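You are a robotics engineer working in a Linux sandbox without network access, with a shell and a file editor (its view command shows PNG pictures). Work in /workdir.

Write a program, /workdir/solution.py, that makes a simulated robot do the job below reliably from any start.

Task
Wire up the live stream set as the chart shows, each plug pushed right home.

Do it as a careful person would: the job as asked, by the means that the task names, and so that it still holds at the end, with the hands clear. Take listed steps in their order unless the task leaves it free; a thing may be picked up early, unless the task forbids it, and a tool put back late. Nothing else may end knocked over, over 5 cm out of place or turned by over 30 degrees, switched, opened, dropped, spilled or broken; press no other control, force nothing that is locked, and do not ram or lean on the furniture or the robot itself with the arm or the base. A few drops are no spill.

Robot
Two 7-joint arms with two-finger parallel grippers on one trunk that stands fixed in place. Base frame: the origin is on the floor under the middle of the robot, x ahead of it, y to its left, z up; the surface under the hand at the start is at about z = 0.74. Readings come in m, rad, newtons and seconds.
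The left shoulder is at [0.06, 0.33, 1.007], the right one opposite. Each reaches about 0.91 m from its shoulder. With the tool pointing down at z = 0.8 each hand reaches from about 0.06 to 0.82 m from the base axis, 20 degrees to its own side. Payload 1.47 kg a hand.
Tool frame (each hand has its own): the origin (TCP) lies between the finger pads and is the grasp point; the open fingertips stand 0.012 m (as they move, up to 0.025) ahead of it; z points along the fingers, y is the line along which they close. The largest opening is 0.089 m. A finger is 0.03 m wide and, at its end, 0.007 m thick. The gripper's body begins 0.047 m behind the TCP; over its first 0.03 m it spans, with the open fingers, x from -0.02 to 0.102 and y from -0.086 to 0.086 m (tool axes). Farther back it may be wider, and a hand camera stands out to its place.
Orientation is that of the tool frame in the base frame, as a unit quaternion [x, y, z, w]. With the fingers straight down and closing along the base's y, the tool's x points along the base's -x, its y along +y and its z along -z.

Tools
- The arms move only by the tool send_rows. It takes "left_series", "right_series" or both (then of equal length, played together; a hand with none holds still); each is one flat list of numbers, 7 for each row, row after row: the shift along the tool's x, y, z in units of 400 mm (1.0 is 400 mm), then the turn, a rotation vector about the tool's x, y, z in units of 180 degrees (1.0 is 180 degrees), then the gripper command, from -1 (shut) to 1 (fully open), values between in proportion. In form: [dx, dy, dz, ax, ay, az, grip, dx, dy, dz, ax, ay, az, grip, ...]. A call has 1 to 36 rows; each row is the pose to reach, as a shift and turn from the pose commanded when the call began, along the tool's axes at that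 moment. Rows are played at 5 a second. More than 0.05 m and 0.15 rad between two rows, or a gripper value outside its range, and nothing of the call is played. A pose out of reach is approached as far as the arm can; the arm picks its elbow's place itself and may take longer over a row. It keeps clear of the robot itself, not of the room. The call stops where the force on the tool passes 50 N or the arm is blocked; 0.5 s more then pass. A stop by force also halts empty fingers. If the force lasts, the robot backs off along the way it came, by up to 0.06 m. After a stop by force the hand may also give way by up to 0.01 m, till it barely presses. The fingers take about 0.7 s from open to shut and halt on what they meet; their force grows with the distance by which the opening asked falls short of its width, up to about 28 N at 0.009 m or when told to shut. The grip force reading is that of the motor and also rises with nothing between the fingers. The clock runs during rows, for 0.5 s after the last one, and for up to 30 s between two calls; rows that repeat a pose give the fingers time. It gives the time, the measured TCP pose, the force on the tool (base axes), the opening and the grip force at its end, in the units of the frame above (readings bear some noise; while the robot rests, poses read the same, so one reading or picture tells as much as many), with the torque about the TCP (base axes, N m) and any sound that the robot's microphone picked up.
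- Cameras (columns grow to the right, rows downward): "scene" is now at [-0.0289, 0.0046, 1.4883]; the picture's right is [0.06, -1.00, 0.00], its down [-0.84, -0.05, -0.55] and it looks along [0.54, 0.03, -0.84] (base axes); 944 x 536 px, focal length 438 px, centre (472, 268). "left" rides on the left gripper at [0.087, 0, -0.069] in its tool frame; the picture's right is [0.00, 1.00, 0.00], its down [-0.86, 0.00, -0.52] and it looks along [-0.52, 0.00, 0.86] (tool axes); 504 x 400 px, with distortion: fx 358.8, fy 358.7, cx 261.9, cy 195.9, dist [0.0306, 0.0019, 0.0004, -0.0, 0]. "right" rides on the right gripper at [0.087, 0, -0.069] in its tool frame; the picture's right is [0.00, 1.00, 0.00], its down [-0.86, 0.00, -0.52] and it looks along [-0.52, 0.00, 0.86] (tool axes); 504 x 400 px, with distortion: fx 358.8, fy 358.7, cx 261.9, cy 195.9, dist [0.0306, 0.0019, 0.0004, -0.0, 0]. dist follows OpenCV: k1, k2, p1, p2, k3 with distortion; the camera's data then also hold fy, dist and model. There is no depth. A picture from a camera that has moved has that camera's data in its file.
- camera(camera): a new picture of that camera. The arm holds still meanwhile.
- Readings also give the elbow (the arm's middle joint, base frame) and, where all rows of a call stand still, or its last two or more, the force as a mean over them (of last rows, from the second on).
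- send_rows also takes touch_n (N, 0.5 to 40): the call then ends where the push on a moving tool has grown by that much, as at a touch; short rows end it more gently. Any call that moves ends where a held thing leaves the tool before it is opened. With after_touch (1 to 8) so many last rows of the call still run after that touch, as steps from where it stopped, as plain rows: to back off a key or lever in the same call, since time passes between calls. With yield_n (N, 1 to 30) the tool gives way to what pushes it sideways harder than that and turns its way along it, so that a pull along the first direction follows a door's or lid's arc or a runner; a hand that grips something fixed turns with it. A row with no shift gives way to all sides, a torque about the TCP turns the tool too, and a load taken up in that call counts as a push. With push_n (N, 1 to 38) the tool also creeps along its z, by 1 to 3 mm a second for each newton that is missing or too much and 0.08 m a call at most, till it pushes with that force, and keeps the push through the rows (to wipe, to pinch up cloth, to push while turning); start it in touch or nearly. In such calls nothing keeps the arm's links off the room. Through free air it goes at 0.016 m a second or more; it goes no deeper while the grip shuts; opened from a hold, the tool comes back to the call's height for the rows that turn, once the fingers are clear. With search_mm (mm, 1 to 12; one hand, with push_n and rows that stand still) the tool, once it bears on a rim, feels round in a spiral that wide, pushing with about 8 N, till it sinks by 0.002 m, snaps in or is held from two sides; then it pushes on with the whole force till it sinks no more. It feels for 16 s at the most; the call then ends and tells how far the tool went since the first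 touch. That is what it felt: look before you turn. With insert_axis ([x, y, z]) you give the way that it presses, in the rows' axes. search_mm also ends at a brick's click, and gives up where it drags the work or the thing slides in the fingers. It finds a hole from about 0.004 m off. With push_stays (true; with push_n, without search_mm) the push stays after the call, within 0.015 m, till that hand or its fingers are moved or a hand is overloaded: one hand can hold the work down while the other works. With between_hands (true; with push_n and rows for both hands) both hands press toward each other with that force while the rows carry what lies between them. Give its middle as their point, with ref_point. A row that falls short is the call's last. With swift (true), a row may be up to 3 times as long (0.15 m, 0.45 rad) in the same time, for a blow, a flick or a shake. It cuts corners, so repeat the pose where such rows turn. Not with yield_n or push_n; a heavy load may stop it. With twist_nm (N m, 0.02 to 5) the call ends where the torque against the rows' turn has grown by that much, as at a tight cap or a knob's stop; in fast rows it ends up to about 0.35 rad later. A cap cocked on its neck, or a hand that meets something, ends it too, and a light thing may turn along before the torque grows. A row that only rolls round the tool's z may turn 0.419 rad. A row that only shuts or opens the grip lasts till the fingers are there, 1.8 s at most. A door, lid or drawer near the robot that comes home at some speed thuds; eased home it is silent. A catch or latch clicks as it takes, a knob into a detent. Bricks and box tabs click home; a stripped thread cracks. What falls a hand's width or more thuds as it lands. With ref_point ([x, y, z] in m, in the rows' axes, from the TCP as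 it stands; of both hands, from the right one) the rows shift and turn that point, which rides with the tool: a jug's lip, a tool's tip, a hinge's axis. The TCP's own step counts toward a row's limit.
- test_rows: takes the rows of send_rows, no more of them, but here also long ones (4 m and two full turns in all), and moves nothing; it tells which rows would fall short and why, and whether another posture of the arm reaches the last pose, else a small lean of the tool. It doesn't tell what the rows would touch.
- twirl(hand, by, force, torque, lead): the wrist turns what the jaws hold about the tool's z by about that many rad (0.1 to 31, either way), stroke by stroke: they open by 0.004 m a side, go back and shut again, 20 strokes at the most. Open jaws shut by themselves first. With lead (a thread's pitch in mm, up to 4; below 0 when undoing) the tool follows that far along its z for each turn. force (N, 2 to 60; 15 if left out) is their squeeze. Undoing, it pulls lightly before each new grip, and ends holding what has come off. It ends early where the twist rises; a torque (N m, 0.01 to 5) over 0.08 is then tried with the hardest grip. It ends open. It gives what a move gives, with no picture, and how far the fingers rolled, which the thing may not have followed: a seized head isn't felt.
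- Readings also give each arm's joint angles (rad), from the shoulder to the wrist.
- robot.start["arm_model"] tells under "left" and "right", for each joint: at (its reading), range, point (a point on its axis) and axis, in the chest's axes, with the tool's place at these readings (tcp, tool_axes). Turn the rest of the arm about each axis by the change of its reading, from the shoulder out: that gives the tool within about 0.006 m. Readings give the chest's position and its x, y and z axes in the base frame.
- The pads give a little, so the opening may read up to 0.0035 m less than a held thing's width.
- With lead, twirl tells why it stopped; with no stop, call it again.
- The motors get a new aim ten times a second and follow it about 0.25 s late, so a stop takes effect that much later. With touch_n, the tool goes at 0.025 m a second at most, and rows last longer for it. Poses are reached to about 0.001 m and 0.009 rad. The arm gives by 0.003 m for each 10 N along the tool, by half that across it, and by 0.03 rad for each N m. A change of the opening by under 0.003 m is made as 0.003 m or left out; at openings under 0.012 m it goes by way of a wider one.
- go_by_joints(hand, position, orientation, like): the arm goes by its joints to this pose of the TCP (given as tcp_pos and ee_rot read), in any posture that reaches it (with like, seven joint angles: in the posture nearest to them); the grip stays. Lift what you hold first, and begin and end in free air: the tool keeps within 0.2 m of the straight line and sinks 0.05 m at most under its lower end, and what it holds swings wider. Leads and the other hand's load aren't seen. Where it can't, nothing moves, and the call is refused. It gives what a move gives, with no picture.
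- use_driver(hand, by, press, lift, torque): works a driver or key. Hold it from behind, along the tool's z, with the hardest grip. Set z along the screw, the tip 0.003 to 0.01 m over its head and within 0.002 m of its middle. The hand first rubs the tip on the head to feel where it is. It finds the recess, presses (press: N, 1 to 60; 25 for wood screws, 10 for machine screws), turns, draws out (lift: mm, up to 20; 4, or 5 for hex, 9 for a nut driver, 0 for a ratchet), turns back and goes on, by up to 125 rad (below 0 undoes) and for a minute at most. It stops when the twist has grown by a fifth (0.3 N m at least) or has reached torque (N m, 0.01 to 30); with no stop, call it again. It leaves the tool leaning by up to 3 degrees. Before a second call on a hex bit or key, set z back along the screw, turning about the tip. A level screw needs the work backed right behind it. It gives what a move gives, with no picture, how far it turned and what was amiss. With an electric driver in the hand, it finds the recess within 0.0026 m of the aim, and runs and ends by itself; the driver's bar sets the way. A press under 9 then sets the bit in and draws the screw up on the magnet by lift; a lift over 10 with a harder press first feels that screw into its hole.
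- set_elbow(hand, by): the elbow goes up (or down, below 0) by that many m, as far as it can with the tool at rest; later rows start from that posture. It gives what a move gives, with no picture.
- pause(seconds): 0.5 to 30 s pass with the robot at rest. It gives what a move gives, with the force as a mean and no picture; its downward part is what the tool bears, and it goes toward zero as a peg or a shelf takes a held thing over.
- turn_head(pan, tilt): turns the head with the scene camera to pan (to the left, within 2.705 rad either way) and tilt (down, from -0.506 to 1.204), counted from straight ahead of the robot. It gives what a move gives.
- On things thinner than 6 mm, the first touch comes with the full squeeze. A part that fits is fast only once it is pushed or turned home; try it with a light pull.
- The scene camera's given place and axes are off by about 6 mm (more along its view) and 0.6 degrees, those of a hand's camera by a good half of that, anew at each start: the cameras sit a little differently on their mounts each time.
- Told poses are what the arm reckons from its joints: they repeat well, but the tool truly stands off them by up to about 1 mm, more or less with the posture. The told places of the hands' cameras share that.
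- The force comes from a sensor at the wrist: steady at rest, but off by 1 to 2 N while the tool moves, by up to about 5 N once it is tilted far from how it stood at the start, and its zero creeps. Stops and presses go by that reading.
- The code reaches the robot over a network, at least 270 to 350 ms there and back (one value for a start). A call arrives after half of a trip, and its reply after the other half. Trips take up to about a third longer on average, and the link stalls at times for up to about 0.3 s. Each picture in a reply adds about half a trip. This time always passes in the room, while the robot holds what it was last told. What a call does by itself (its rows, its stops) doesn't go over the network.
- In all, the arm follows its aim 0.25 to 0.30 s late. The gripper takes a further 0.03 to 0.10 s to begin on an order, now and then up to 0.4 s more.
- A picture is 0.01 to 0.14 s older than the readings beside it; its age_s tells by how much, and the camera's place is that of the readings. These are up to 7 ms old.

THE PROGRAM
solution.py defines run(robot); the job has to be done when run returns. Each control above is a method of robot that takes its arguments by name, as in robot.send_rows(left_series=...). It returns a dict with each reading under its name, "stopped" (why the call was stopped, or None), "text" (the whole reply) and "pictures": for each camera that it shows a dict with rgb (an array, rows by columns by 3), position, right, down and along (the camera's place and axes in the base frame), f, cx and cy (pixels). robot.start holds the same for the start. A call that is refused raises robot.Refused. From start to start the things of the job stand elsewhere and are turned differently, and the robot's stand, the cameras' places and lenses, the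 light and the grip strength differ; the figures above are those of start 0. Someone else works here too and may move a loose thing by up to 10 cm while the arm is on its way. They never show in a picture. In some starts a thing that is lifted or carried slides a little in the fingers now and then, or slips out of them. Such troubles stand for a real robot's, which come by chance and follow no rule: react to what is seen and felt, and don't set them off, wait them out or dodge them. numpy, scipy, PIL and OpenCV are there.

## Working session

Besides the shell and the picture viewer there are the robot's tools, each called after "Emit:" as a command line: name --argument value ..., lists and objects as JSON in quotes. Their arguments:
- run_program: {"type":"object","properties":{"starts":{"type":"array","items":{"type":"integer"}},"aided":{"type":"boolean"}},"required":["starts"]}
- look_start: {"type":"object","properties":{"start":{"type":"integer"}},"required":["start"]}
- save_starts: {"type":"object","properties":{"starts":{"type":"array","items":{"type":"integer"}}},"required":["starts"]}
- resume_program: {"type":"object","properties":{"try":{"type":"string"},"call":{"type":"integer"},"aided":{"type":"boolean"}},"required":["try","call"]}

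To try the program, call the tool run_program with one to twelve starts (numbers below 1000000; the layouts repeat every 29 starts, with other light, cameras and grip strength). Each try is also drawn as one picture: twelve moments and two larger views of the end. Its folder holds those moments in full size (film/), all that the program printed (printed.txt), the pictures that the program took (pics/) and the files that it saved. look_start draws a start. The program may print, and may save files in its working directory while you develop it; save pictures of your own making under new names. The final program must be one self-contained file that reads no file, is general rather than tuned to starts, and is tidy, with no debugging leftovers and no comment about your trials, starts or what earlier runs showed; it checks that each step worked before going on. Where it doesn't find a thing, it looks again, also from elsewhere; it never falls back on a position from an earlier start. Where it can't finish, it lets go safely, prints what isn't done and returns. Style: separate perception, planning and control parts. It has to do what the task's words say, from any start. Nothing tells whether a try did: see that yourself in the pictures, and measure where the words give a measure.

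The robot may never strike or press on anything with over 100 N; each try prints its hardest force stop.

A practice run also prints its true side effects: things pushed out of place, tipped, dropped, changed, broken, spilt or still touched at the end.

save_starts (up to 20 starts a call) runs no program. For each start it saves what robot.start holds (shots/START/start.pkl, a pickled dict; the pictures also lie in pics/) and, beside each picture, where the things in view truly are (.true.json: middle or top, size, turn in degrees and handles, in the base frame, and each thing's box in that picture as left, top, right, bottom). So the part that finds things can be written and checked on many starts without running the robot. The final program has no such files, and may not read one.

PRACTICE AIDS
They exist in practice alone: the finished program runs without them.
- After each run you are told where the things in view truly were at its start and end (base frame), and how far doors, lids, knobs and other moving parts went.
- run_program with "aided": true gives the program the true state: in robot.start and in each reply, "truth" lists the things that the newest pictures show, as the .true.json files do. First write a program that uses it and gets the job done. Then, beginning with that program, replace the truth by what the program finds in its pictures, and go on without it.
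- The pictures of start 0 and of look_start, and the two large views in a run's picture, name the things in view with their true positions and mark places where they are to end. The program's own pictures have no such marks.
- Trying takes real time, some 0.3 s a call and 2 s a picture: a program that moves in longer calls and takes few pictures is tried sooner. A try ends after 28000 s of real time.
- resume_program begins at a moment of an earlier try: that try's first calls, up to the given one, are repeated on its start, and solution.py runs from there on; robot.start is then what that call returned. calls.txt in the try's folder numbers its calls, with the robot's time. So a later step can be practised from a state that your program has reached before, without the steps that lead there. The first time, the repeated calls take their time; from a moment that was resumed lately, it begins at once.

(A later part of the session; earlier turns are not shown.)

```bash
cd /workdir && cat src/p2*
```

```text
# =============================================================================
# Perception: devices
# =============================================================================

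DRAWING_STEP = 0.25 * MM
DRAWING_HEIGHTS = (74 * MM, -6 * MM)
SEARCH_YAWS = np.arange(-30, 31, 10) * DEG


@lru_cache(maxsize=None)
def lettering(text, bold):
    sheet = Image.new("L", (60 * len(text) + 40, 100))
    ImageDraw.Draw(sheet).text((10, 5), text, fill=255, font=ImageFont.load_default(64), stroke_width=2 * bold)
    return np.asarray(sheet.crop(sheet.getbbox()), np.float32) / 255


def front_grid(kind, step, margin):
    """Places on a drawing of a device's front: to the right of its middle, and above the table."""
    count = int((kind.width / 2 + margin) / step)
    return np.meshgrid(np.arange(-count, count + 1) * step, np.arange(*DRAWING_HEIGHTS, -step))


@lru_cache(maxsize=None)
def front_drawing(kind, step, blur, margin):
    """How a device's front looks, in colours relative to the table top."""
    right, height = front_grid(kind, DRAWING_STEP, margin)
    colour = np.array(kind.colour)
    ink = 0.8 if colour.max() < 0.4 else 0.2
    drawing = np.ones(right.shape + (3,)) * colour

    def paint(cover, shade):
        drawing[:] += cover[..., None] * (shade - drawing)

    def write(text, bold, middle, level, size):
        letters = lettering(text, bold)
        column = ((right - middle) / (size[0] * MM) + 0.5) * letters.shape[1] - 0.5
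        row = ((level - height) / (size[1] * MM) + 0.5) * letters.shape[0] - 0.5
        paint(map_coordinates(letters, [row, column], order=1), ink)

    paint(height > FRONT_TOP, 1.2 * colour)
    paint((height < FRONT_BOTTOM) | (abs(right) > kind.width / 2 - 1 * MM), 0.7)
    write(kind.name.upper(), False, 0.0, NAME_HEIGHT, (kind.name_width_mm, 7.8))
    for socket in kind.sockets:
        across, up = abs(right - socket.offset), abs(height - SOCKET_HEIGHT)
        half = np.array([socket.kind.pin_width, socket.kind.pin_height]) / 2 + HOLE_MARGIN
        write(socket.label, True, socket.offset, LABEL_HEIGHT, socket.label_size)
        paint((across < PLATE_SIZE[0] / 2) & (up < PLATE_SIZE[1] / 2), 0.78 if min(colour) > 0.8 else 0.88)
        paint(np.hypot(across, up) < half[0] if socket.kind.is_round else (across < half[0]) & (up < half[1]), 0.12)
    drawing = cv2.GaussianBlur(drawing.astype(np.float32), (0, 0), blur / DRAWING_STEP)
    wanted_right, wanted_height = front_grid(kind, step, margin)
    pixels = np.stack([wanted_right - right[0, 0], height[0, 0] - wanted_height], axis=-1) / DRAWING_STEP
    return cv2.remap(drawing, pixels.astype(np.float32), None, cv2.INTER_LINEAR, borderMode=cv2.BORDER_REPLICATE)


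def detail(image, scale):
    """An image less its slow shading."""
    return image - cv2.GaussianBlur(image, (0, 0), scale)


def likeness(image, pattern):
    """Correlation with a pattern at each place, marked down where the image is much fainter than the pattern."""
    rows, columns = pattern.shape
    pattern = pattern - pattern.mean()
    product = cv2.matchTemplate(image, pattern, cv2.TM_CCORR) / pattern.size
    power = cv2.boxFilter(image * image, -1, (columns, rows), anchor=(0, 0))[:len(product), :product.shape[1]]
    return product / (pattern.std() * np.sqrt(power + 0.1 * pattern.var()))


def search_front(view, kind, middle, reach, yaws, step):
    """The best matches (score, device) for a front within reach (ahead, sideways) of a place."""
    image = view.rgb
    pixel = np.linalg.norm(np.r_[middle, TABLE_Z] - view.pose.pos) / view.focal[0]
    drawing = front_drawing(kind, step, round(max(0.9 * pixel, 0.6 * step), 4), -3 * MM)
    if step > 1.5 * pixel:
        image = cv2.GaussianBlur(image, (0, 0), 0.5 * step / pixel)
    tint, pattern = drawing.mean(axis=(0, 1)), detail(drawing.mean(axis=2), 8 * MM / step)
    spare = int(16 * MM / step)
    count = int((reach[1] + kind.width / 2) / step)
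    right, height = np.meshgrid(np.arange(-count, count + 1) * step,
                                DRAWING_HEIGHTS[0] - np.arange(-spare, len(drawing) + spare) * step)
    rows, columns = drawing.shape[:2]
    matches = []
    for yaw in yaws:
        depth_reach = reach[0] + reach[1] * abs(np.sin(yaw))
        for ahead in np.arange(-depth_reach, depth_reach + 0.01, 0.02):
            plane = Device(kind, *(middle + ahead * heading(yaw)[:2]), yaw)
            strip = view.sample(image, plane.front_point(right, height))
            score = likeness(detail(strip.mean(axis=2), 8 * MM / step), pattern)
            seen = cv2.boxFilter(strip, -1, (columns, rows), anchor=(0, 0))[:score.shape[0], :score.shape[1]]
            ratio = np.log((seen + 0.02) / (tint + 0.02))
            score -= 3 * ratio.std(axis=2) + 0.5 * np.maximum(abs(ratio.mean(axis=2)) - 0.25, 0)
            row, column = np.unravel_index(score.argmax(), score.shape)
            point = plane.front_point(right[0, column + columns // 2], SOCKET_HEIGHT + (spare - row) * step)
            x, y, _ = view.at_height(point, TABLE_Z + SOCKET_HEIGHT)
            if abs(x - middle[0]) < reach[0] + 0.02:
                matches.append((float(score[row, column]), Device(kind, x, y, yaw)))
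    matches.sort(key=lambda match: -match[0])
    distinct = []
    for score, device in matches:
        if all(np.hypot(device.x - other.x, device.y - other.y) > 0.04 for _, other in distinct):
            distinct.append((score, device))
    return distinct[:3]


def find_devices(view):
    """The rough poses of the devices that a view of the whole table shows, by name."""
    choices = [[match for match in search_front(view, kind, np.array([0.64, 0.0]), (0.16, 0.62), SEARCH_YAWS, 2.5 * MM)
                if match[0] > 0.15] + [(0.0, None)] for kind in DEVICES.values()]

    def merit(matches):
        found = [device for _, device in matches if device]
        overlap = any(np.hypot(a.x - b.x, a.y - b.y) < 0.4 * (a.kind.width + b.kind.width)
                      for a, b in permutations(found, 2))
        return -1.0 if overlap else sum(score for score, _ in matches)
    return {device.kind.name: device for _, device in max(product(*choices), key=merit) if device}


def scene_correction(view, rough, exact):
    """The change to a camera's pose that makes it see the devices where they were measured."""
    seen, true = (np.array([devices[name].front_point(0.0, SOCKET_HEIGHT) for name in rough])
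                  for devices in (rough, exact))
    return robust_fit(lambda trial: (view.project(true, view.pose.nudged(trial)) - view.project(seen)).ravel(),
                      np.zeros(6), np.r_[[6 * MM] * 3, [0.6 * DEG] * 3], noise=1.0)


@dataclass(frozen=True)
class Mark:
    """A patch of a front that can be matched; its precision (across, up) is in mm."""
    name: str
    place: tuple
    half_size: tuple
    precision: tuple
    mix: tuple = (1.0, 1.0, 1.0)


def front_marks(kind):
    marks = []
    for socket in kind.sockets:
        marks.append(Mark(socket.label, (socket.offset, SOCKET_HEIGHT),
                          (socket.kind.pin_width / 2 + 3.5 * MM, 6.5 * MM), (0.1, 0.12)))
        marks.append(Mark("label " + socket.label, (socket.offset, LABEL_HEIGHT),
                          (socket.label_size[0] / 2 * MM + 2 * MM, 7 * MM), (0.5, 0.3)))
    quarter = kind.name_width_mm / 4 * MM
    hue = tuple(np.subtract(kind.colour, np.mean(kind.colour)))
    for side in (-1, 1):
        marks.append(Mark(f"name {side}", (side * quarter, NAME_HEIGHT), (quarter + 1 * MM, 5.5 * MM), (2.0, 0.25)))
        if np.linalg.norm(hue) > 0.1:
            marks.append(Mark(f"corner {side}", (side * (kind.width / 2 - 3 * MM), FRONT_BOTTOM + 3 * MM),
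                              (8 * MM, 8 * MM), (1.0, 0.5), hue))
    return marks


def partial_likeness(image, seen, pattern, known):
    """Correlation with a pattern at each place, over the pixels that both show; 0 where too few do."""
    image, pattern = image - image.mean(), pattern - pattern[known > 0].mean()

    def total(values, weights):
        return cv2.matchTemplate(values * seen, weights * known, cv2.TM_CCORR)
    count = total(1, 1) + 1e-6
    image_mean, pattern_mean = total(image, 1) / count, total(1, pattern) / count
    image_power = total(image ** 2, 1) / count - image_mean ** 2
    pattern_power = total(1, pattern ** 2) / count - pattern_mean ** 2
    product = total(image, pattern) / count - image_mean * pattern_mean
    enough = (count > 0.35 * known.sum()) & (pattern_power > 0.5 * pattern[known > 0].var())
    return enough * product / np.sqrt(np.maximum(image_power * pattern_power, 1e-14))


def best_shift(score, least):
    """How far (across, down) from the middle of a map its peak is, or None if that is weak or at the rim."""
    row, column = np.unravel_index(score.argmax(), score.shape)
    rows, columns = score.shape
    if score[row, column] < least or not (0 < row < rows - 1 and 0 < column < columns - 1):
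        return None
    return np.array([column - columns // 2 + peak_offset(score[row, column - 1:column + 2]),
                     row - rows // 2 + peak_offset(score[row - 1:row + 2, column])])


def bare(view, points):
    """1 at the points that neither a finger nor a lead hides, else 0."""
    unhidden = cv2.erode(view.unhidden * (view.any_lead() < 0.45), np.ones((3, 3)))
    return np.floor(view.sample(unhidden, points) + 0.01)


def match_marks(view, device, reach):
    """Where the marks of a front are really seen: (mark, a point on its sight line)."""
    step = 0.5 * MM
    pixel = np.linalg.norm(device.front_point(0.0, SOCKET_HEIGHT) - view.pose.pos) / view.focal[0]
    drawing = front_drawing(device.kind, step, round(max(1.1 * pixel, 0.4 * MM), 4), 6 * MM)
    right, height = front_grid(device.kind, step, 6 * MM)
    spare = int(reach / step)
    found = []
    for mark in front_marks(device.kind):
        columns = np.flatnonzero(abs(right[0] - mark.place[0]) <= mark.half_size[0])
        rows = np.flatnonzero(abs(height[:, 0] - mark.place[1]) <= mark.half_size[1])
        points = device.front_point(*np.meshgrid(
            right[0, columns[0]] + np.arange(-spare, len(columns) + spare) * step,
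            height[rows[0], 0] - np.arange(-spare, len(rows) + spare) * step))
        mix = np.float32(mark.mix)
        pattern = drawing[np.ix_(rows, columns)] @ mix
        shift = best_shift(partial_likeness(view.sample(view.rgb, points) @ mix, bare(view, points),
                                            pattern, np.ones_like(pattern)), 0.6)
        if shift is not None:
            found.append((mark, device.front_point(*(mark.place + shift * step * [1, -1]))))
    return found


def peak_offset(values):
    bend = values[0] - 2 * values[1] + values[2]
    return float(0.5 * (values[0] - values[2]) / bend) if bend < -1e-9 else 0.0


def refine_front(view, device, reaches=(8 * MM, 4 * MM, 2.5 * MM), yaw_spread=8 * DEG):
    """The exact pose of a front from a near view, and the names of the marks that agree with it.

    The device is None when too little of the front is recognised.
    """
    first = np.array([device.x, device.y, device.yaw])
    for reach in reaches:
        found = match_marks(view, device, reach)
        if len(found) < 2:
            return None, set()
        rays = np.array([point for _, point in found]) - view.pose.pos
        places = np.array([mark.place for mark, _ in found])
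        precision = np.array([mark.precision for mark, _ in found])

        def misses(trial):
            plane = Pose(np.r_[trial[:2], TABLE_Z], turn(trial[2]))
            eye, ray = plane.to_inner(view.pose.pos), rays @ plane.axes
            hits = eye - ray * eye[0] / ray[:, :1]
            return (hits[:, 1:] * [-1, 1] - places) / MM

        pose = np.array([device.x, device.y, device.yaw])
        for slack in (reach / MM / 4, 0.0):
            pose = robust_fit(lambda trial: (misses(trial) / (precision + slack)).ravel(), pose,
                              np.array([0.02, 0.02, yaw_spread]), noise=1.0, expected=first)
        device = Device(device.kind, *pose)
    agreeing = {mark.name for (mark, _), miss in zip(found, abs(misses(pose)) - 2 * precision) if miss.max() < 0.6}
    return (device, agreeing) if len(agreeing) >= 2 else (None, set())


def measure_device(view, expected, reach):
    """The exact pose of a device that a near view shows within reach of where it is expected, or None."""
    device, marks = refine_front(view, expected)
    if len(marks) < 3:
        matches = search_front(view, expected.kind, np.array([expected.x, expected.y]), (reach, reach),
                               expected.yaw + SEARCH_YAWS[1:-1] * 0.7, 1.5 * MM)
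        if matches and matches[0][0] > 0.15:
            device, marks = refine_front(view, matches[0][1])
    return device if len(marks) >= 3 else None


def front_creep(before, now, device, label):
    """How far a socket has moved over the table between two near views, or None if that can't be seen."""
    step, spare, offset = 0.5 * MM, 24, device.kind.socket(label).offset
    half = device.kind.width / 2 + 2 * MM
    columns = np.arange(max(-half, offset - 0.06) / step - spare, min(half, offset + 0.06) / step + spare)
    rows = np.arange(FRONT_TOP / step + spare, -spare, -1)
    points = device.front_point(*np.meshgrid(columns * step, rows * step))
    inner = points[spare:-spare, spare:-spare]
    known = cv2.erode(bare(before, inner), np.ones((5, 5)))
    if known.mean() < 0.05:
        return None
    score = partial_likeness(now.sample(detail(now.grey, 6), points), cv2.erode(bare(now, points), np.ones((5, 5))),
                             before.sample(detail(before.grey, 6), inner), known)
    shift = best_shift(score, 0.5)
    trace("  creep", round(float(score.max()), 2), round(float(known.mean()), 2))
    if shift is None:
        return None
    middle = inner[known > 0].mean(axis=0)
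    seen = middle + step * (shift[0] * heading(device.yaw - np.pi / 2) - shift[1] * UP)
    return now.at_height(seen, middle[2]) - middle


def has_moved(before, now, device):
    """Whether two views from the same place differ over much of a device."""
    (low, high), (tower_low, tower_high) = device.boxes()
    points = device.frame.to_outer(np.vstack([box_corners(*np.linspace(low, high, 7).T),
                                              box_corners(*np.linspace(tower_low, tower_high, 4).T)]))
    change = abs(cv2.GaussianBlur(now.rgb - before.rgb, (0, 0), 2.5)).max(axis=2)
    share = np.mean(read_pixels(change, now.project(points)) > 0.15)
    trace("  changed", device.kind.name, round(share, 2))
    return share > 0.15
```

```bash
cd /workdir && cat src/p3*
```

```text
# =============================================================================
# Perception: leads and plugs
# =============================================================================

@dataclass(frozen=True, eq=False)
class Plug:
    lead: str
    kind: PlugKind
    pose: Pose

    @property
    def middle(self):
        return self.pose.to_outer([-self.kind.length / 2, 0.0, 0.0])

    @property
    def tail(self):
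        return self.pose.to_outer([-self.kind.length - SLEEVE_LENGTH, 0.0, 0.0])

    def at(self, pose):
        return Plug(self.lead, self.kind, pose)

    def corners(self, margin):
        """The corners of a box about its body and sleeve."""
        kind = self.kind
        half = np.array([kind.width, kind.height]) / 2 + margin
        return self.pose.to_outer(box_corners((-kind.length - SLEEVE_LENGTH, margin), *zip(-half, half)))


@lru_cache(maxsize=None)
def plug_pattern(kind, yaw, step):
    """Weights for a plug seen from above, centred on its body: positive on it, negative around it."""
    local = table_grid((0, 0), [kind.length / 2 + 20 * MM] * 2, step, 0.0) @ turn(yaw)
    along, across = local[..., 0], abs(local[..., 1])
    beside, beyond = across - kind.width / 2, abs(along) - kind.length / 2
    body = (beside < -0.5 * MM) & (beyond < -0.5 * MM)
    tail = (along < 0) & (beyond > 0) & (beyond < 18 * MM)
    parts = ((body, 0.42), (tail & (across < 1.6 * MM), 0.08),
             ((beyond < 0) & (beside > 1.5 * MM) & (beside < 5 * MM), -0.22),
             (tail & (beyond > 4 * MM) & (across > 5 * MM) & (across < 9 * MM), -0.12),
             ((along > 0) & (beyond > 4 * MM) & (beyond < 14 * MM) & (across < 5 * MM), -0.16))
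    return sum(part * weight / part.sum() for part, weight in parts).astype(np.float32)


def search_plugs(view, lead, kind, middle, reach, step):
    """Plugs of one lead and kind that lie within reach of a place: (score, plug). A clear plug scores near 1."""
    grid = table_grid(middle, np.add(reach, 0.03), step, TABLE_Z + kind.height / 2)
    own = np.clip(view.sample(view.cover[lead], grid) / 0.3 - 1, -1, 1)
    others = view.sample(view.any_lead(but=lead), grid)
    known = (view.sample(view.unhidden, grid) > 0.5) & ((others < 0.3) | (own > 0))
    signs = np.where(known, own, -0.2).astype(np.float32)
    yaws = np.arange(-180, 180, 10) * DEG
    scores = np.array([cv2.filter2D(signs, -1, plug_pattern(kind, yaw, step)) for yaw in yaws])
    best = scores.max(axis=0)
    found = []
    while best.max() > 0.4 and len(found) < 4:
        place = np.unravel_index(best.argmax(), best.shape)
        around = scores[(slice(None), *place)]
        index = around.argmax()
        yaw = yaws[index] + 10 * DEG * peak_offset(around.take([index - 1, index, index + 1], mode="wrap"))
        found.append((float(best[place]), Plug(lead, kind, Pose(grid[place], turn(yaw)).ahead(kind.length / 2))))
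        for taken in (grid[place], grid[place] - 0.015 * heading(yaw)):
            best[np.linalg.norm(grid - taken, axis=-1) < 0.018] = 0
    return found


def find_plugs(view, lead, kinds, middle, reach, step):
    """The plugs of a lead that lie within reach of a place, each as the kind that suits it best; best first."""
    matches = [match for kind in kinds for match in search_plugs(view, lead, kind, middle, reach, step)]
    distinct = []
    for score, plug in sorted(matches, key=lambda match: -match[0]):
        if all(np.linalg.norm(plug.middle - other.middle) > 0.02 for _, other in distinct):
            distinct.append((score, plug))
    return distinct


def crowding(view, plug):
    """The share of the room for the fingers at a plug that other leads take up."""
    room = plug.pose.to_outer(table_grid((-0.018, 0.0), (0.019, plug.kind.width / 2 + 0.011), 1.5 * MM, 0.0))
    return float(np.mean(view.sample(view.any_lead(but=plug.lead), room) > 0.25))


@lru_cache(maxsize=None)
def plug_parts(kind):
    """The body and the sleeve as convex shapes: (corners, radius of the rounding about them)."""
    angles = np.arange(24) * np.pi / 12

    def ring(x, radius):
        return np.c_[np.full(24, x), radius * np.cos(angles), radius * np.sin(angles)]

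    ends = (-kind.rounding, kind.rounding - kind.length)
    half_width, half_height = kind.width / 2 - kind.rounding, kind.height / 2 - kind.rounding
    if kind.is_round:
        body = np.vstack([ring(x, half_width) for x in ends])
    else:
        body = np.array([(x, y * half_width, z * half_height) for x in ends for y in (-1, 1) for z in (-1, 1)])
    sleeve = np.vstack([ring(-kind.length, SLEEVE_RADII[0]), ring(-kind.length - SLEEVE_LENGTH, SLEEVE_RADII[1])])
    return (body, kind.rounding), (sleeve, 0.0)


def plug_outline(view, kind, pose):
    """Points along a plug's outline: their place in the plug, the way out in the picture, and the rounding in pixels."""
    points, outward, rounding = [], [], []
    for corners, radius in plug_parts(kind):
        pixels = view.project(pose.to_outer(corners)).astype(np.float32)
        hull = cv2.convexHull(pixels, returnPoints=False).ravel()
        for a, b in zip(hull, np.roll(hull, -1)):
            side = pixels[b] - pixels[a]
            count = int(np.clip(np.linalg.norm(side) / 3, 1, 12))
            points += [corners[a] + (corners[b] - corners[a]) * (i + 0.5) / count for i in range(count)]
            outward += [unit(np.array([side[1], -side[0]]))] * count
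            rounding += [radius] * count
    depth = view.pose.to_inner(pose.to_outer(points))[:, 2]
    return np.array(points), np.array(outward), np.array(rounding) * view.focal[0] / depth


def fit_plug(views, plug, spread_mm, spread_deg, reaches=(8, 4, 2.5)):
    """A plug as its outline in some views places it, and the share of the outline that fits in the worst.

    The spreads tell how far it may be from where it is expected, along and about its own axes.
    """
    lead, kind, expected = plug.lead, plug.kind, plug.pose
    change = np.zeros(7)                 # the last unknown is how much blur swells the outline
    spread = np.r_[np.multiply(spread_mm, MM), np.multiply(spread_deg, DEG), 0.3]
    for reach in reaches:
        pose, traced = expected.nudged(change[:6]), []
        for view in views:
            points, outward, rounding = plug_outline(view, kind, pose)
            pixels = view.project(pose.to_outer(points)) + rounding[:, None] * outward
            edges, rise = find_edges(-cv2.GaussianBlur(view.tint[lead], (0, 0), 0.7), pixels, outward, reach)
            inside, outside = (read_pixels(view.cover[lead], edges + side * outward) for side in (-2.5, 3))
            clear = view.sees(edges, 4) & (rise > 0.01) & (inside > 0.5) & (outside < 0.5)
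            traced.append((view, points[clear], outward[clear],
                           edges[clear] - (rounding[:, None] * outward)[clear], len(points)))

        def misses_by_view(trial):
            pose = expected.nudged(trial[:6])
            return [((view.project(pose.to_outer(points)) - edges) * outward).sum(axis=1) + trial[6]
                    for view, points, outward, edges, _ in traced]
        change = robust_fit(lambda trial: np.concatenate(misses_by_view(trial)), change, spread, noise=reach / 5)
    fitting = min(np.sum(abs(misses) < 1.0) / count for misses, (*_, count) in zip(misses_by_view(change), traced))
    return plug.at(expected.nudged(change[:6])), fitting


def measure_plug(views, rough, kinds):
    """A loose plug from some near views, or None. One that nearly lies flat is taken to do so."""
    fits = []
    for kind in kinds:
        flat = Pose(np.r_[rough.middle[:2], TABLE_Z + kind.height / 2], turn(rough.pose.yaw)).ahead(kind.length / 2)
        lying, _ = fit_plug(views, Plug(rough.lead, kind, flat), (4, 4, 0.01), (0.01, 0.01, 10))
        free, fitting = fit_plug(views, lying, (4, 4, 4), (0.01 if kind.is_round else 8, 10, 10))
        change = lying.pose.change_to(free.pose)
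        trace("  measure", kind.name, round(fitting, 2), mm(free.middle - lying.middle), deg(change[3:]))
        is_flat = free.middle[2] - lying.middle[2] < 2.2 * MM and abs(change[4]) < 5.5 * DEG
        fits.append((fitting, lying if is_flat else free))
    fitting, plug = max(fits, key=lambda fit: fit[0])
    return plug if fitting > 0.25 else None


def lead_votes(view, plug):
    """For each lead, 1 where a view shows it, -1 where it plainly isn't, and 0 where it may be hidden.

    The plug itself doesn't count as a part of its lead.
    """
    own = np.zeros(view.grey.shape, np.uint8)
    for corners, radius in plug_parts(plug.kind):
        outline = cv2.convexHull(view.project(plug.pose.to_outer(corners)).round().astype(np.int32))
        cv2.fillConvexPoly(own, outline, 1)
        cv2.polylines(own, [outline], True, 1, thickness=7 + int(4 * radius / MM))
    empty = (view.any_lead() < 0.45) & (own == 0)
    return {lead: (np.float32((cover > 0.45) & ((own == 0) | (lead != plug.lead))) - empty) * view.unhidden
            for lead, cover in view.cover.items()}


def cord_tops(views, plug, reach):
    """For each lead, points on the upper side of its cord about a plug: where the views agree that it is."""
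    votes = [lead_votes(view, plug) for view in views]
    grid = table_grid(plug.middle, (reach, reach), 1 * MM, TABLE_Z)
    heights = {lead: np.zeros(grid.shape[:2]) for lead in LEAD_COLOURS}
    for height in np.arange(2, 40, 2.5) * MM:
        pixels = [np.clip(view.project(grid + height * UP), -9, 9999).astype(np.float32) for view in views]
        for lead in LEAD_COLOURS:
            cast = np.array([cv2.remap(vote[lead], at, None, cv2.INTER_LINEAR) for vote, at in zip(votes, pixels)])
            agreed = (cast.min(axis=0) > -0.5) & ((cast > 0.5).sum(axis=0) >= (1 if height < 3 * MM else 2))
            heights[lead][agreed] = height
    return {lead: (grid + top[..., None] * UP)[top > 0] for lead, top in heights.items()}


def follow_cord(plug, tops):
    """Poses along a plug's own cord, each pointing toward the plug, for as far as the cord is seen."""
    place, way, poses, lost = plug.tail, -heading(plug.pose.yaw), [], 0
    while lost < 3 and len(poses) < 12:
        ahead = place + 9 * MM * way
        near = tops[np.linalg.norm((tops - ahead)[:, :2], axis=1) < 7 * MM]
        lost = 0 if len(near) > 15 else lost + 1
        if not lost:
            ahead = near.mean(axis=0)
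            way = unit(way + unit((ahead - place) * [1, 1, 0]))
            poses.append(Pose(np.r_[ahead[:2], TABLE_Z], turn(np.arctan2(-way[1], -way[0]))))
        place = ahead
    return poses


def measure_held(view, expected):
    """A plug between the fingers, or None. One view can't tell its height from its place, so the height is kept."""
    plug, fitting = fit_plug([view], expected, (3, 0.3, 0.05), (0.01, 2, 1))
    trace("  held", round(fitting, 2), mm(expected.pose.change_to(plug.pose)[:3]), deg(expected.pose.change_to(plug.pose)[3:]))
    return plug if fitting > 0.2 else None


def measure_gap(view, seated, expected_gap):
    """How far a plug in a socket is from being home, or None if it isn't seen there."""
    plug, fitting = fit_plug([view], seated.at(seated.pose.ahead(-expected_gap)), (3, 1, 0.2), (1, 3, 2))
    trace("  gap fit", round(fitting, 2), mm(seated.pose.change_to(plug.pose)[:3]), deg(seated.pose.change_to(plug.pose)[3:]))
    return -seated.pose.to_inner(plug.pose.pos)[0] if fitting > 0.2 else None
```

```bash
cd /workdir && cat src/p4*
```

```text
# =============================================================================
# Planning
#
# A hand's pose has its origin at the TCP, x where a held plug points and z up the wrist.
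# =============================================================================

TRAVEL_Z = TABLE_Z + 0.082 + FINGER_LENGTH       # the finger ends then pass over the devices' bases
CAMERA_IN_HAND = np.array([-0.087, 0.0, 0.069])
PLUG_LOOKS = ((-0.125, 0.0, 0.19), (-0.055, 0.045, 0.18), (-0.055, -0.045, 0.18))    # of the camera, from a plug
LEANS = (0.0, 8 * DEG, 15 * DEG)                 # leaning the fingers forward lengthens the reach
SKEWS = np.array([0, 10, -10, 20, -20, 30, -30]) * DEG      # of the fingers, against a plug
FIRM_SETBACKS = (5 * MM, 8 * MM, 11 * MM)        # of the fingers' front edges, behind a plug's shoulder
LOOSE_SETBACKS = tuple(np.array([0, -6, -12, -18, 17, 23, 29]) * MM)
AIM_OFFSETS = np.array([(0, 0), (0, 1.5), (0, -1.5), (1.5, 0), (-1.5, 0), (0, 3), (1.8, 1.8), (-1.8, 1.8),
                        (1.8, -1.8), (-1.8, -1.8)]) * MM


def hand_for(place):
    return "left" if place[1] > 0 else "right"


def level_hand(place, yaw=0.0):
    return Pose(np.array(place, float), turn(yaw))


def parking_pose(hand):
    return level_hand([0.30, 0.50 * SIDE[hand], 0.98], 25 * DEG * SIDE[hand])


def raised(pose):
    return pose.shifted(UP * max(TRAVEL_Z - pose.pos[2], 0.0))


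@lru_cache(maxsize=None)
def hand_points(opening):
    """Points on the outside of a hand: its fingers, its body, its camera and its wrist."""
    fingers = [box_corners(*box) * MM * [-1, side, 1] + [0, side * opening / 2, -FINGER_LENGTH]
               for box in FINGER_BOXES for side in (1, -1)]
    body = box_corners((-0.02, 0.02), np.linspace(-1, 1, 7) * (0.042 + opening / 2), (0.047, 0.08, 0.12))
    camera = box_corners((-0.102, -0.06), (-0.025, 0.025), (0.047, 0.11))
    wrist = [0.047 * heading(yaw) + height * UP for yaw in np.arange(12) * 30 * DEG for height in (0.1, 0.2, 0.3)]
    return np.vstack([*fingers, body, camera, wrist])


def clearance(pose, opening, devices):
    points = pose.to_outer(hand_points(round(opening, 3)))
    return min((device.distance(points) for device in devices), default=np.inf)


def kept_clear(pose, devices):
    """A pose, drawn back toward the robot as far as it takes to keep the open hand off the devices."""
    while clearance(pose, MAX_OPENING, devices) < 8 * MM:
        pose = pose.shifted([-5 * MM, 0.0, 0.0])
    return pose


def hand_angles(hand, pose):
    """Yaw, pitch and roll, with the yaw in the range that this wrist can turn through."""
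    angles = Rotation.from_matrix(pose.axes).as_euler("ZYX")
    middle = 80 * DEG * SIDE[hand]
    return np.r_[middle + wrap(angles[0] - middle), angles[1:]]


def interpolate(hand, poses, step, turn_step=0.12):
    """The poses after the first, with as many between them as the steps call for."""
    path = []
    for start, end in zip(poses, poses[1:]):
        first, shift = hand_angles(hand, start), end.pos - start.pos
        swing = hand_angles(hand, end) - first
        count = int(max(np.linalg.norm(shift) / step, np.linalg.norm(swing) / turn_step)) + 1
        path += [Pose(start.pos + share * shift, turn(*(first + share * swing)))
                 for share in np.arange(1, count + 1) / count]
    return path


def route(hand, start, goal, devices):
    """Waypoints: up, across in front of the devices, and down."""
    across = interpolate(hand, [raised(start), raised(goal)], 0.038, 0.115)[:-1]
    return [raised(start), *(kept_clear(pose, devices) for pose in across), raised(goal), goal]


def plug_look_pose(place, offset, devices):
    camera = np.r_[place[:2], TABLE_Z] + offset
    return kept_clear(level_hand(camera - CAMERA_IN_HAND), devices)


def front_look_pose(place, yaw, distance, devices):
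    """Where an open hand sees a front from, a distance before a place on it."""
    return kept_clear(raised(level_hand(place, yaw).ahead(-distance)), devices)


def pair_up(links, plugs, devices):
    """Give each of a lead's loose plugs one of its empty sockets, so that the cord needn't cross itself."""
    count = min(len(links), len(plugs))

    def travel(order):
        return sum(np.sum((devices[link.device].seat(link.label).pos - plug.middle) ** 2)
                   for link, plug in zip(order, plugs))
    return list(zip(min(permutations(links, count), key=travel), plugs))


def cord_course(first, second):
    """About where the cord comes to lie between two plugs: a curve that leaves both straight back."""
    share = np.linspace(0, 1, 40)[:, None]
    for pull in np.arange(0.02, 0.3, 0.01):
        a, b, c, d = first.tail, first.tail - pull * first.pose.axes[:, 0], second.tail - pull * second.pose.axes[:, 0], second.tail
        course = (1 - share) ** 3 * a + 3 * share * (1 - share) * ((1 - share) * b + share * c) + share ** 3 * d
        if np.linalg.norm(np.diff(course, axis=0), axis=1).sum() > CORD_LENGTH:
            break
    return course


def burying(first, second, loose):
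    """About how many loose plugs of other leads the cord between two plugs would come to cover."""
    course = cord_course(first, second)
    distances = [np.linalg.norm((course - plug.middle)[:, :2], axis=1).min() for plug in loose if plug.lead != first.lead]
    return float(np.exp(-(np.array(distances) / 0.028) ** 2).sum())


@dataclass(frozen=True, eq=False)
class Grasp:
    pose: Pose               # of the hand
    opening: float           # with which the fingers go down
    hold: Pose               # the plug in the hand's frame, once the fingers have squared it up
    cost: float
    free: bool               # no other cord is in the fingers' way
    firm: bool               # fit to push the plug home with

    def hand_at(self, plug_pose):
        return plug_pose @ self.hold.inverse()


def finger_room(cords, width, needed):
    """The best gap for one finger beside a thing: (cost, gap, whether no cord is in its way).

    The cords are points seen from the middle of the fingers' ends, with y toward this finger.
    """
    along, out, height = abs(cords[:, 0]), cords[:, 1] - width / 2, cords[:, 2]

    def in_the_way(gap):
        at_end = (along < FINGER_WIDTH / 2 + 1.5 * MM) & (out < gap + FINGER_THICKNESS + 1.5 * MM) & (height > -1.5 * MM)
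        at_joint = (along < 9 * MM) & (out < gap + 16 * MM) & (height > 10 * MM)
        return int(np.sum((at_end | at_joint) & (out > -width / 2)))
    options = [(in_the_way(needed + spare * MM), needed + spare * MM, cost)
               for spare, cost in ((5, 0.0), (3.5, 0.3), (2.5, 0.8), (1.7, 1.5))]
    return min((cost + 0.5 * blocked, gap, blocked < 5) for blocked, gap, cost in options)


def pinch(ends, width, skew, cords, lead):
    """How the fingers fit about a piece of a lead: (the hand's pose, its opening, a cost, whether they are free)."""
    own = ends.to_inner(cords[lead])
    local = np.vstack([own[abs(own[:, 1]) > width / 2 + 3 * MM],
                       *(ends.to_inner(points) for other, points in cords.items() if other != lead)])
    needed = FINGER_WIDTH / 2 * np.tan(abs(skew)) + width / 2 * (1 / np.cos(skew) - 1)
    (left_cost, left, left_free), (right_cost, right, right_free) = (
        finger_room(local * [1, side, 1], width, needed) for side in (1, -1))
    pose = ends.ahead(0.0, (left - right) / 2, FINGER_LENGTH)
    return pose, width + left + right, left_cost + right_cost, left_free and right_free


def body_grasps(plug, cords, lean):
    """All ways to take a plug by its body."""
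    pitch = -np.arcsin(plug.pose.axes[2, 0])
    for skew, setback, lift in product(SKEWS, FIRM_SETBACKS + LOOSE_SETBACKS, (1.5 * MM, 4.8 * MM)):
        behind = setback + FINGER_WIDTH / 2
        spot = plug.pose.to_outer([-behind, 0.0, 0.0])
        height = max(TABLE_Z + lift + np.sin(lean) * FINGER_WIDTH / 2, plug.middle[2] - 6.5 * MM)
        ends = Pose(np.r_[spot[:2], height], turn(plug.pose.yaw + skew, -lean))
        pose, opening, cost, free = pinch(ends, plug.kind.width, skew, cords, plug.lead)
        hold = ends.ahead(0.0, 0.0, FINGER_LENGTH).inverse() @ Pose(spot, turn(ends.yaw, pitch)).ahead(behind)
        cost += abs(skew) / (8 * DEG) + abs(setback - FIRM_SETBACKS[0]) / (4 * MM) + lift / (1.5 * MM)
        firm = free and setback in FIRM_SETBACKS and abs(pitch) < 12 * DEG
        yield Grasp(pose, opening, hold, cost, free, firm)


def cord_grasps(plug, cords):
    """All ways to take a plug by its cord."""
    for piece in follow_cord(plug, cords[plug.lead])[1:]:
        pose, opening, cost, free = pinch(piece.ahead(0.0, 0.0, 0.5 * MM), CORD_WIDTH + 3 * MM, 0.0, cords, plug.lead)
        cost += np.linalg.norm(piece.pos - plug.middle) / (6 * MM)
        yield Grasp(pose, opening, pose.inverse() @ plug.pose, cost, free, False)


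def shortlist(grasps, devices):
    """The best of some grasps for each turn of the wrist, as far as they keep off the devices; best first."""
    chosen = []
    for grasp in sorted(grasps, key=lambda grasp: (not grasp.free, grasp.cost)):
        if (all(abs(wrap(grasp.pose.yaw - other.pose.yaw)) > 8 * DEG for other in chosen)
                and clearance(grasp.pose, grasp.opening, devices) > 3 * MM):
            chosen.append(grasp)
    return chosen


def firm_grasps(plug, cords, devices, lean):
    return shortlist((grasp for grasp in body_grasps(plug, cords, lean) if grasp.firm), devices)


def loose_grasps(plug, cords, devices):
    """Ways to take a plug that will do to move it, with the hand either way round."""
    grasps = [*body_grasps(plug, cords, 0.0), *cord_grasps(plug, cords)]
    about = Pose(np.zeros(3), turn(np.pi))
    grasps += [replace(grasp, pose=grasp.pose @ about, hold=about @ grasp.hold, cost=grasp.cost + 4) for grasp in grasps]
    return shortlist((replace(grasp, firm=False) for grasp in grasps), devices)


def socket_grasp(kind, plug_pose, lean):
    """The way to take a plug that sticks in its socket."""
    ends = plug_pose.ahead(-FIRM_SETBACKS[0] - FINGER_WIDTH / 2, 0.0, -5 * MM).pos
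    pose = Pose(ends, turn(plug_pose.yaw, -lean)).ahead(0.0, 0.0, FINGER_LENGTH)
    return Grasp(pose, kind.width + 0.012, pose.inverse() @ plug_pose, 0.0, True, True)


def resting_places(view, plug, grasp, seat, devices):
    """Poses for a held plug on a free part of the table, pointing at its socket; best first."""
    hand = grasp.hold.inverse().pos
    room = np.vstack([table_grid(middle, reach, 2 * MM, 0.0)
                      for middle, reach in (((-0.015, 0.0), (0.033, 0.028)), (hand, (0.02, 0.028)))])
    others, places = view.any_lead(but=plug.lead), []
    for ahead, left in product(np.arange(0.04, 0.23, 0.02), np.arange(-0.10, 0.101, 0.02)):
        spot = seat.ahead(-plug.kind.pin_length - ahead, left).pos
        pose = Pose(np.r_[spot[:2], TABLE_Z + plug.kind.height / 2], seat.axes)
        points = pose.to_outer(room)
        if min(device.distance(points) for device in devices) > 0.015:
            taken = np.mean([view.sample(others, points + height * UP) > 0.25 for height in (0.0, 0.02)])
            places.append((np.hypot(ahead - 0.07, left) + 5 * taken, pose))
    return [pose for _, pose in sorted(places, key=lambda place: place[0])]


def stroke(kind, start, load, advance, swings):
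    """Poses of a plug that is pushed on while it is rocked, which eases it in before its device slides away.

    The push builds up at once by the load, and goes on evenly by the advance.
    """
    rocking = np.array([0.195, 0.0, 0.0] if kind.is_round else [0.0, 0.06, 0.0])
    pivot, rows = 3.5 * MM, 8 * swings
    return [start.ahead(pivot + load * min(row / 3, 1.0) + advance * row / rows)
            .nudged(np.r_[0.0, 0.0, 0.0, rocking * np.sin(row * np.pi / 4)]).ahead(-pivot)
            for row in range(1, rows + 1)]


def rocked_poses(kind, plug_pose):
    """The farthest poses that pushing a plug home calls for."""
    return stroke(kind, plug_pose.ahead(8 * MM), 0.0, 0.0, 1)[1::4]


def has_entered(kind, gap):
    return gap < kind.pin_length - 2.5 * MM
```

```bash
cd /workdir && sed -n 1,290p src/p5*
```

```text
# =============================================================================
# Control
# =============================================================================

TOOL_IN_HAND = Pose(np.zeros(3), np.diag([-1.0, 1.0, -1.0]))
ROW_UNITS = np.array([0.4] * 3 + [np.pi] * 3)
MAX_ROWS = 36
ARM_STIFFNESS = 3 / MM       # newtons for each metre that the hand is aimed past an obstacle
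PUSH_FORCE, MAX_PUSH_FORCE = 11.0, 24.0
HOME_GAP = 0.7 * MM
MAX_SETBACKS = 7             # for one plug


class Setback(Exception):
    """A step didn't work out, and the plug has to be taken up anew."""


class Arm:
    """One arm with its gripper and camera."""

    def __init__(self, robot, name):
        self.robot, self.name = robot, name
        self.read(robot.start)
        self.aim, self.asked_opening = self.pose, MAX_OPENING
        self.camera_fix = Pose(np.zeros(3), np.eye(3))
        self.white = None
        self.snapped = False

    def read(self, reply):
        axes = Rotation.from_quat(reply[self.name + "_ee_rot"]).as_matrix()
        self.pose = Pose(np.array(reply[self.name + "_tcp_pos"]), axes) @ TOOL_IN_HAND
        self.force = np.array(reply[self.name + "_contact_force"])
        self.opening = reply[self.name + "_width"]

    def series(self, poses):
        start, grip = self.aim @ TOOL_IN_HAND, 2 * self.asked_opening / MAX_OPENING - 1
        rows = [np.r_[start.change_to(pose @ TOOL_IN_HAND) / ROW_UNITS, grip] for pose in poses]
        return {self.name + "_series": np.concatenate(rows).tolist()}

    def can_reach(self, poses):
        path = interpolate(self.name, [self.aim, *poses], 0.5, 1.5)
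        return "every row is in reach" in self.robot.test_rows(**self.series(path))

    def play(self, poses, **options):
        """Send poses as rows. Returns why the arm was stopped, or None."""
        while poses:
            within = [np.linalg.norm(self.aim.change_to(pose)[3:]) < 2.6 for pose in poses[:MAX_ROWS]]
            count = (within + [False]).index(False)
            reply = self.robot.send_rows(**self.series(poses[:count]), **options)
            self.read(reply)
            self.snapped |= "snap" in str(reply.get("heard"))
            trace_reply(self, poses[count - 1], reply)
            if reply["stopped"]:
                self.aim = self.pose
                return reply["stopped"]
            self.aim, poses = poses[count - 1], poses[count:]
        return None

    def move(self, *waypoints, step=0.04, opening=None, settle=1):
        """Go through waypoints in free air. The next move is reckoned from where this one really ends."""
        if opening is not None:
            self.asked_opening = opening
        path = interpolate(self.name, [self.aim, *waypoints], step)
        stopped = self.play(path + path[-1:] * settle)
        if stopped:
            raise Setback(f"the {self.name} hand was stopped: {stopped}")
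        if np.linalg.norm(self.pose.pos - self.aim.pos) < 5 * MM:
            self.aim = self.pose

    def feel_through(self, *waypoints, force, step=4 * MM):
        """Go slowly through waypoints, until the hand meets that force. Tells whether it did."""
        return self.play(interpolate(self.name, [self.aim, *waypoints], step), touch_n=force) is not None

    def grip(self, opening):
        self.asked_opening = opening
        self.play([self.aim] * 3)

    def relax(self):
        """Stop pushing."""
        if np.linalg.norm(self.force) > 3:
            self.play(interpolate(self.name, [self.aim, self.pose], 3 * MM))

    def picture(self):
        return self.robot.camera(camera=self.name)["pictures"][self.name]

    def look(self):
        picture = self.picture()
        view = View(picture, told_camera_pose(picture) @ self.camera_fix, self.white)
        view.hide_fingers(self.pose @ TOOL_IN_HAND, self.opening)
        trace_view(self.name, view, self)
        return view

    def calibrate(self):
        """Find how the camera sits on the hand, by looking at the fingers against the table."""
        for x, y in ((0.40, 0.30), (0.43, 0.20), (0.39, 0.38)):
            shots = []
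            for opening in (MAX_OPENING, 0.04):
                self.move(level_hand([x, y * SIDE[self.name], 0.83]), opening=opening, settle=4)
                shots.append((self.picture(), self.opening))
            self.white = table_white(shots[0][0])
            told = (self.pose @ TOOL_IN_HAND).inverse() @ told_camera_pose(shots[-1][0])
            mount = calibrate_mount(shots, told)
            trace("calibrate", self.name, mount and mm(mount.pos - told.pos), self.white)
            if mount is not None:
                self.camera_fix = told.inverse() @ mount
                return


class Job:
    """The wiring job, with what is known of the set so far."""

    def __init__(self, robot):
        self.robot = robot
        self.arms = {name: Arm(robot, name) for name in HANDS}
        self.devices = {}
        self.gaps = {}               # for each plug that is in its socket, how far it is from home
        self.setbacks = Counter()
        self.doubts = []             # plugs at which something went wrong
        self.scene_fix = np.zeros(6)
        self.scene = None

    @property
    def obstacles(self):
        return list(self.devices.values())

    def seat(self, link):
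        return self.devices[link.device].seat(link.label)

    def seated(self, link):
        return Plug(link.lead, link.kind, self.seat(link))

    def empty_links(self, lead):
        return [link for link in CHART if link.lead == lead and link not in self.gaps]

    def unfinished(self):
        return [link for link in CHART if self.gaps.get(link, np.inf) >= HOME_GAP]

    # ---- Getting about

    def park(self, arm):
        goal = parking_pose(arm.name)
        if np.linalg.norm(arm.pose.pos - goal.pos) > 0.02:
            arm.move(*route(arm.name, arm.aim, goal, self.obstacles), opening=MAX_OPENING, settle=0)

    def travel(self, arm, goal, *beyond, **options):
        self.park(self.arms["left" if arm.name == "right" else "right"])
        arm.move(*route(arm.name, arm.aim, goal, self.obstacles), *beyond, **options)

    def let_go(self, arm):
        arm.relax()
        arm.grip(min(max(arm.opening + 0.012, 0.02), MAX_OPENING))
        arm.move(raised(arm.aim), step=0.02, settle=0)

    def withdraw(self, arm):
        """Leave the wiring slowly, and shed a cord that is felt to hang on the fingers."""
        start = arm.aim
        for twist in (0.0, 0.7, 1.4):
            turned = kept_clear(Pose(start.pos, turn(start.yaw + twist * SIDE[arm.name])), self.obstacles)
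            arm.move(turned, opening=MAX_OPENING, settle=4)
            if not arm.feel_through(turned.shifted([min(0.36 - turned.pos[0], 0.0), 0.0, 0.15]), force=4, step=0.02):
                return
            arm.move(turned, opening=0.04)

    # ---- Looking round

    def look_from(self, arm, pose):
        self.travel(arm, pose, opening=MAX_OPENING)
        return arm.look()

    def look_at_scene(self):
        for arm in self.arms.values():
            self.park(arm)
        picture = self.robot.camera(camera="scene")["pictures"]["scene"]
        self.scene = View(picture, told_camera_pose(picture).nudged(self.scene_fix), table_white(picture))
        trace_view("scene", self.scene, None)

    def overviews(self):
        """Views of the table: first the head's of all of it, then the hands' piece by piece."""
        yield self.scene
        for y in (0.40, 0.14, -0.14, -0.40):
            yield self.look_from(self.arms[hand_for((0.0, y))], level_hand([0.40, y, 0.97]))

    def measure(self, rough):
        """Take a near look at a device. Tells whether it was found."""
        middle = rough.front_point(0.0, 0.0)
        for distance, left in ((0.06, 0.0), (0.08, 0.04), (0.08, -0.04)):
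            pose = front_look_pose(middle, rough.yaw / 2, distance, self.obstacles).ahead(0.0, left, 0.01)
            device = measure_device(self.look_from(self.arms[hand_for(middle)], pose), rough, 0.04)
            trace("device", rough.kind.name, dev(rough), dev(device))
            if device is not None:
                self.devices[device.kind.name] = device
                return True
        return False

    def survey(self, names):
        """Find these devices, wherever they stand now."""
        missing = set(names)
        for view in self.overviews():
            rough = {name: device for name, device in find_devices(view).items() if name in missing}
            self.devices.update(rough)
            missing -= {name for name, device in rough.items() if self.measure(device)}
            if view is self.scene and len(rough) == len(DEVICES) and not missing:
                self.scene_fix += scene_correction(view, rough, self.devices)
                trace("scene fix", mm(self.scene_fix[:3]), deg(self.scene_fix[3:]))
            if not missing:
                return
        raise Setback("not found: " + ", ".join(sorted(missing)))

    def look_round(self):
        """Take a new picture of the whole table, and find again any device that has been moved."""
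        before = self.scene
        self.look_at_scene()
        moved = [name for name, device in self.devices.items() if has_moved(before, self.scene, device)]
        if moved:
            self.survey(moved)

    # ---- Choosing a plug

    def loose_plugs(self, view, lead):
        """The plugs of a lead that a view shows outside the sockets, by the link that each is to make."""
        links = self.empty_links(lead)
        matches = find_plugs(view, lead, {link.kind for link in links}, (0.50, 0.0), (0.26, 0.66), 2 * MM)
        matches.sort(key=lambda match: 0.1 * self.doubt(match[1]) - match[0])
        trace("  loose", lead, [(round(score, 2), plug.kind.name, mm(plug.middle[:2]), deg(plug.pose.yaw)) for score, plug in matches[:len(links) + 1]])
        return pair_up(links, [plug for score, plug in matches if score > 0.55], self.devices)

    def doubt(self, plug):
        return sum(other.lead == plug.lead and np.linalg.norm(other.middle - plug.middle) < 0.02
                   for other in self.doubts)

    def reluctance(self, link, loose, view):
        """Why not to take a plug next: it has given trouble, it is hemmed in, or its cord would bury others."""
        mate = next(other for other in CHART if other.lead == link.lead and other != link)
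        buried = burying(self.seated(link), loose.get(mate, self.seated(mate)), loose.values())
        out_of_turn = 0.0 if mate in self.gaps else 0.5 if CHART.index(link) < CHART.index(mate) else 1.2
        hemmed_in = min(crowding(view, loose[link]) / 0.04, 1.0)
        trace("  rank", link, "buried %.2f" % buried, "hemmed %.2f" % hemmed_in)
        return 3 * (self.setbacks[link] // 2) + 4 * hemmed_in + 2 * buried + out_of_turn + 0.02 * CHART.index(link)

    def choose_plug(self, links):
        """The loose plug to go on with, and its link."""
        self.look_round()
        for view in self.overviews():
            for device in self.obstacles:
                view.hide_device(device, 4 * MM)
            for link, gap in self.gaps.items():
                view.hide(self.seated(link).at(self.seat(link).ahead(-gap)).corners(4 * MM))
            loose = {link: plug for lead in sorted({link.lead for link in links})
                     for link, plug in self.loose_plugs(view, lead) if link in links}
            if loose:
                link = min(loose, key=lambda link: self.reluctance(link, loose, view))
                return link, loose[link]
        raise Setback("no loose plug is in sight")

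    # ---- Picking it up

    def look_about(self, arm, place, offsets):
        return [self.look_from(arm, plug_look_pose(place, offset, self.obstacles)) for offset in offsets]

    def examine(self, arm, rough):
        """Look at a plug from three sides. Returns it, and the views."""
        kinds = {link.kind for link in self.empty_links(rough.lead)}
        views = self.look_about(arm, rough.middle, PLUG_LOOKS[:1])
        near = [plug for _, plug in find_plugs(views[0], rough.lead, kinds, rough.middle, (0.02, 0.02), 1 * MM)
                if np.linalg.norm(plug.middle - rough.middle) < 0.03]
        if not near:
            raise Setback("the plug isn't where it was seen")
        views += self.look_about(arm, near[0].middle, PLUG_LOOKS[1:])
        plug = measure_plug(views, near[0], kinds)
        if plug is None:
            raise Setback("the views of the plug don't agree")
        trace("  examined", plug.kind.name, mm(plug.middle), deg(plug.pose.yaw), "rough off", mm(rough.middle - plug.middle))
        return plug, views

    def arms_for(self, link):
        return sorted(self.arms.values(), key=lambda arm: arm.name != hand_for(self.seat(link).pos))

    def plan_firm_grasp(self, link, plug, cords):
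        """An arm and a grasp with which a plug can be taken and pushed home, or None."""
        seat = self.seat(link)
        for lean in LEANS:
            for grasp, arm in product(firm_grasps(plug, cords, self.obstacles, lean), self.arms_for(link)):
                if arm.can_reach([raised(grasp.pose), grasp.pose, raised(grasp.hand_at(seat)),
                                  *map(grasp.hand_at, rocked_poses(link.kind, seat))]):
                    return arm, grasp
        return None

    def plan_laying_out(self, link, plug, cords):
        """An arm, a grasp and a place with which a plug can be moved to where it is easier to take, or None."""
        for grasp in loose_grasps(plug, cords, self.obstacles):
```

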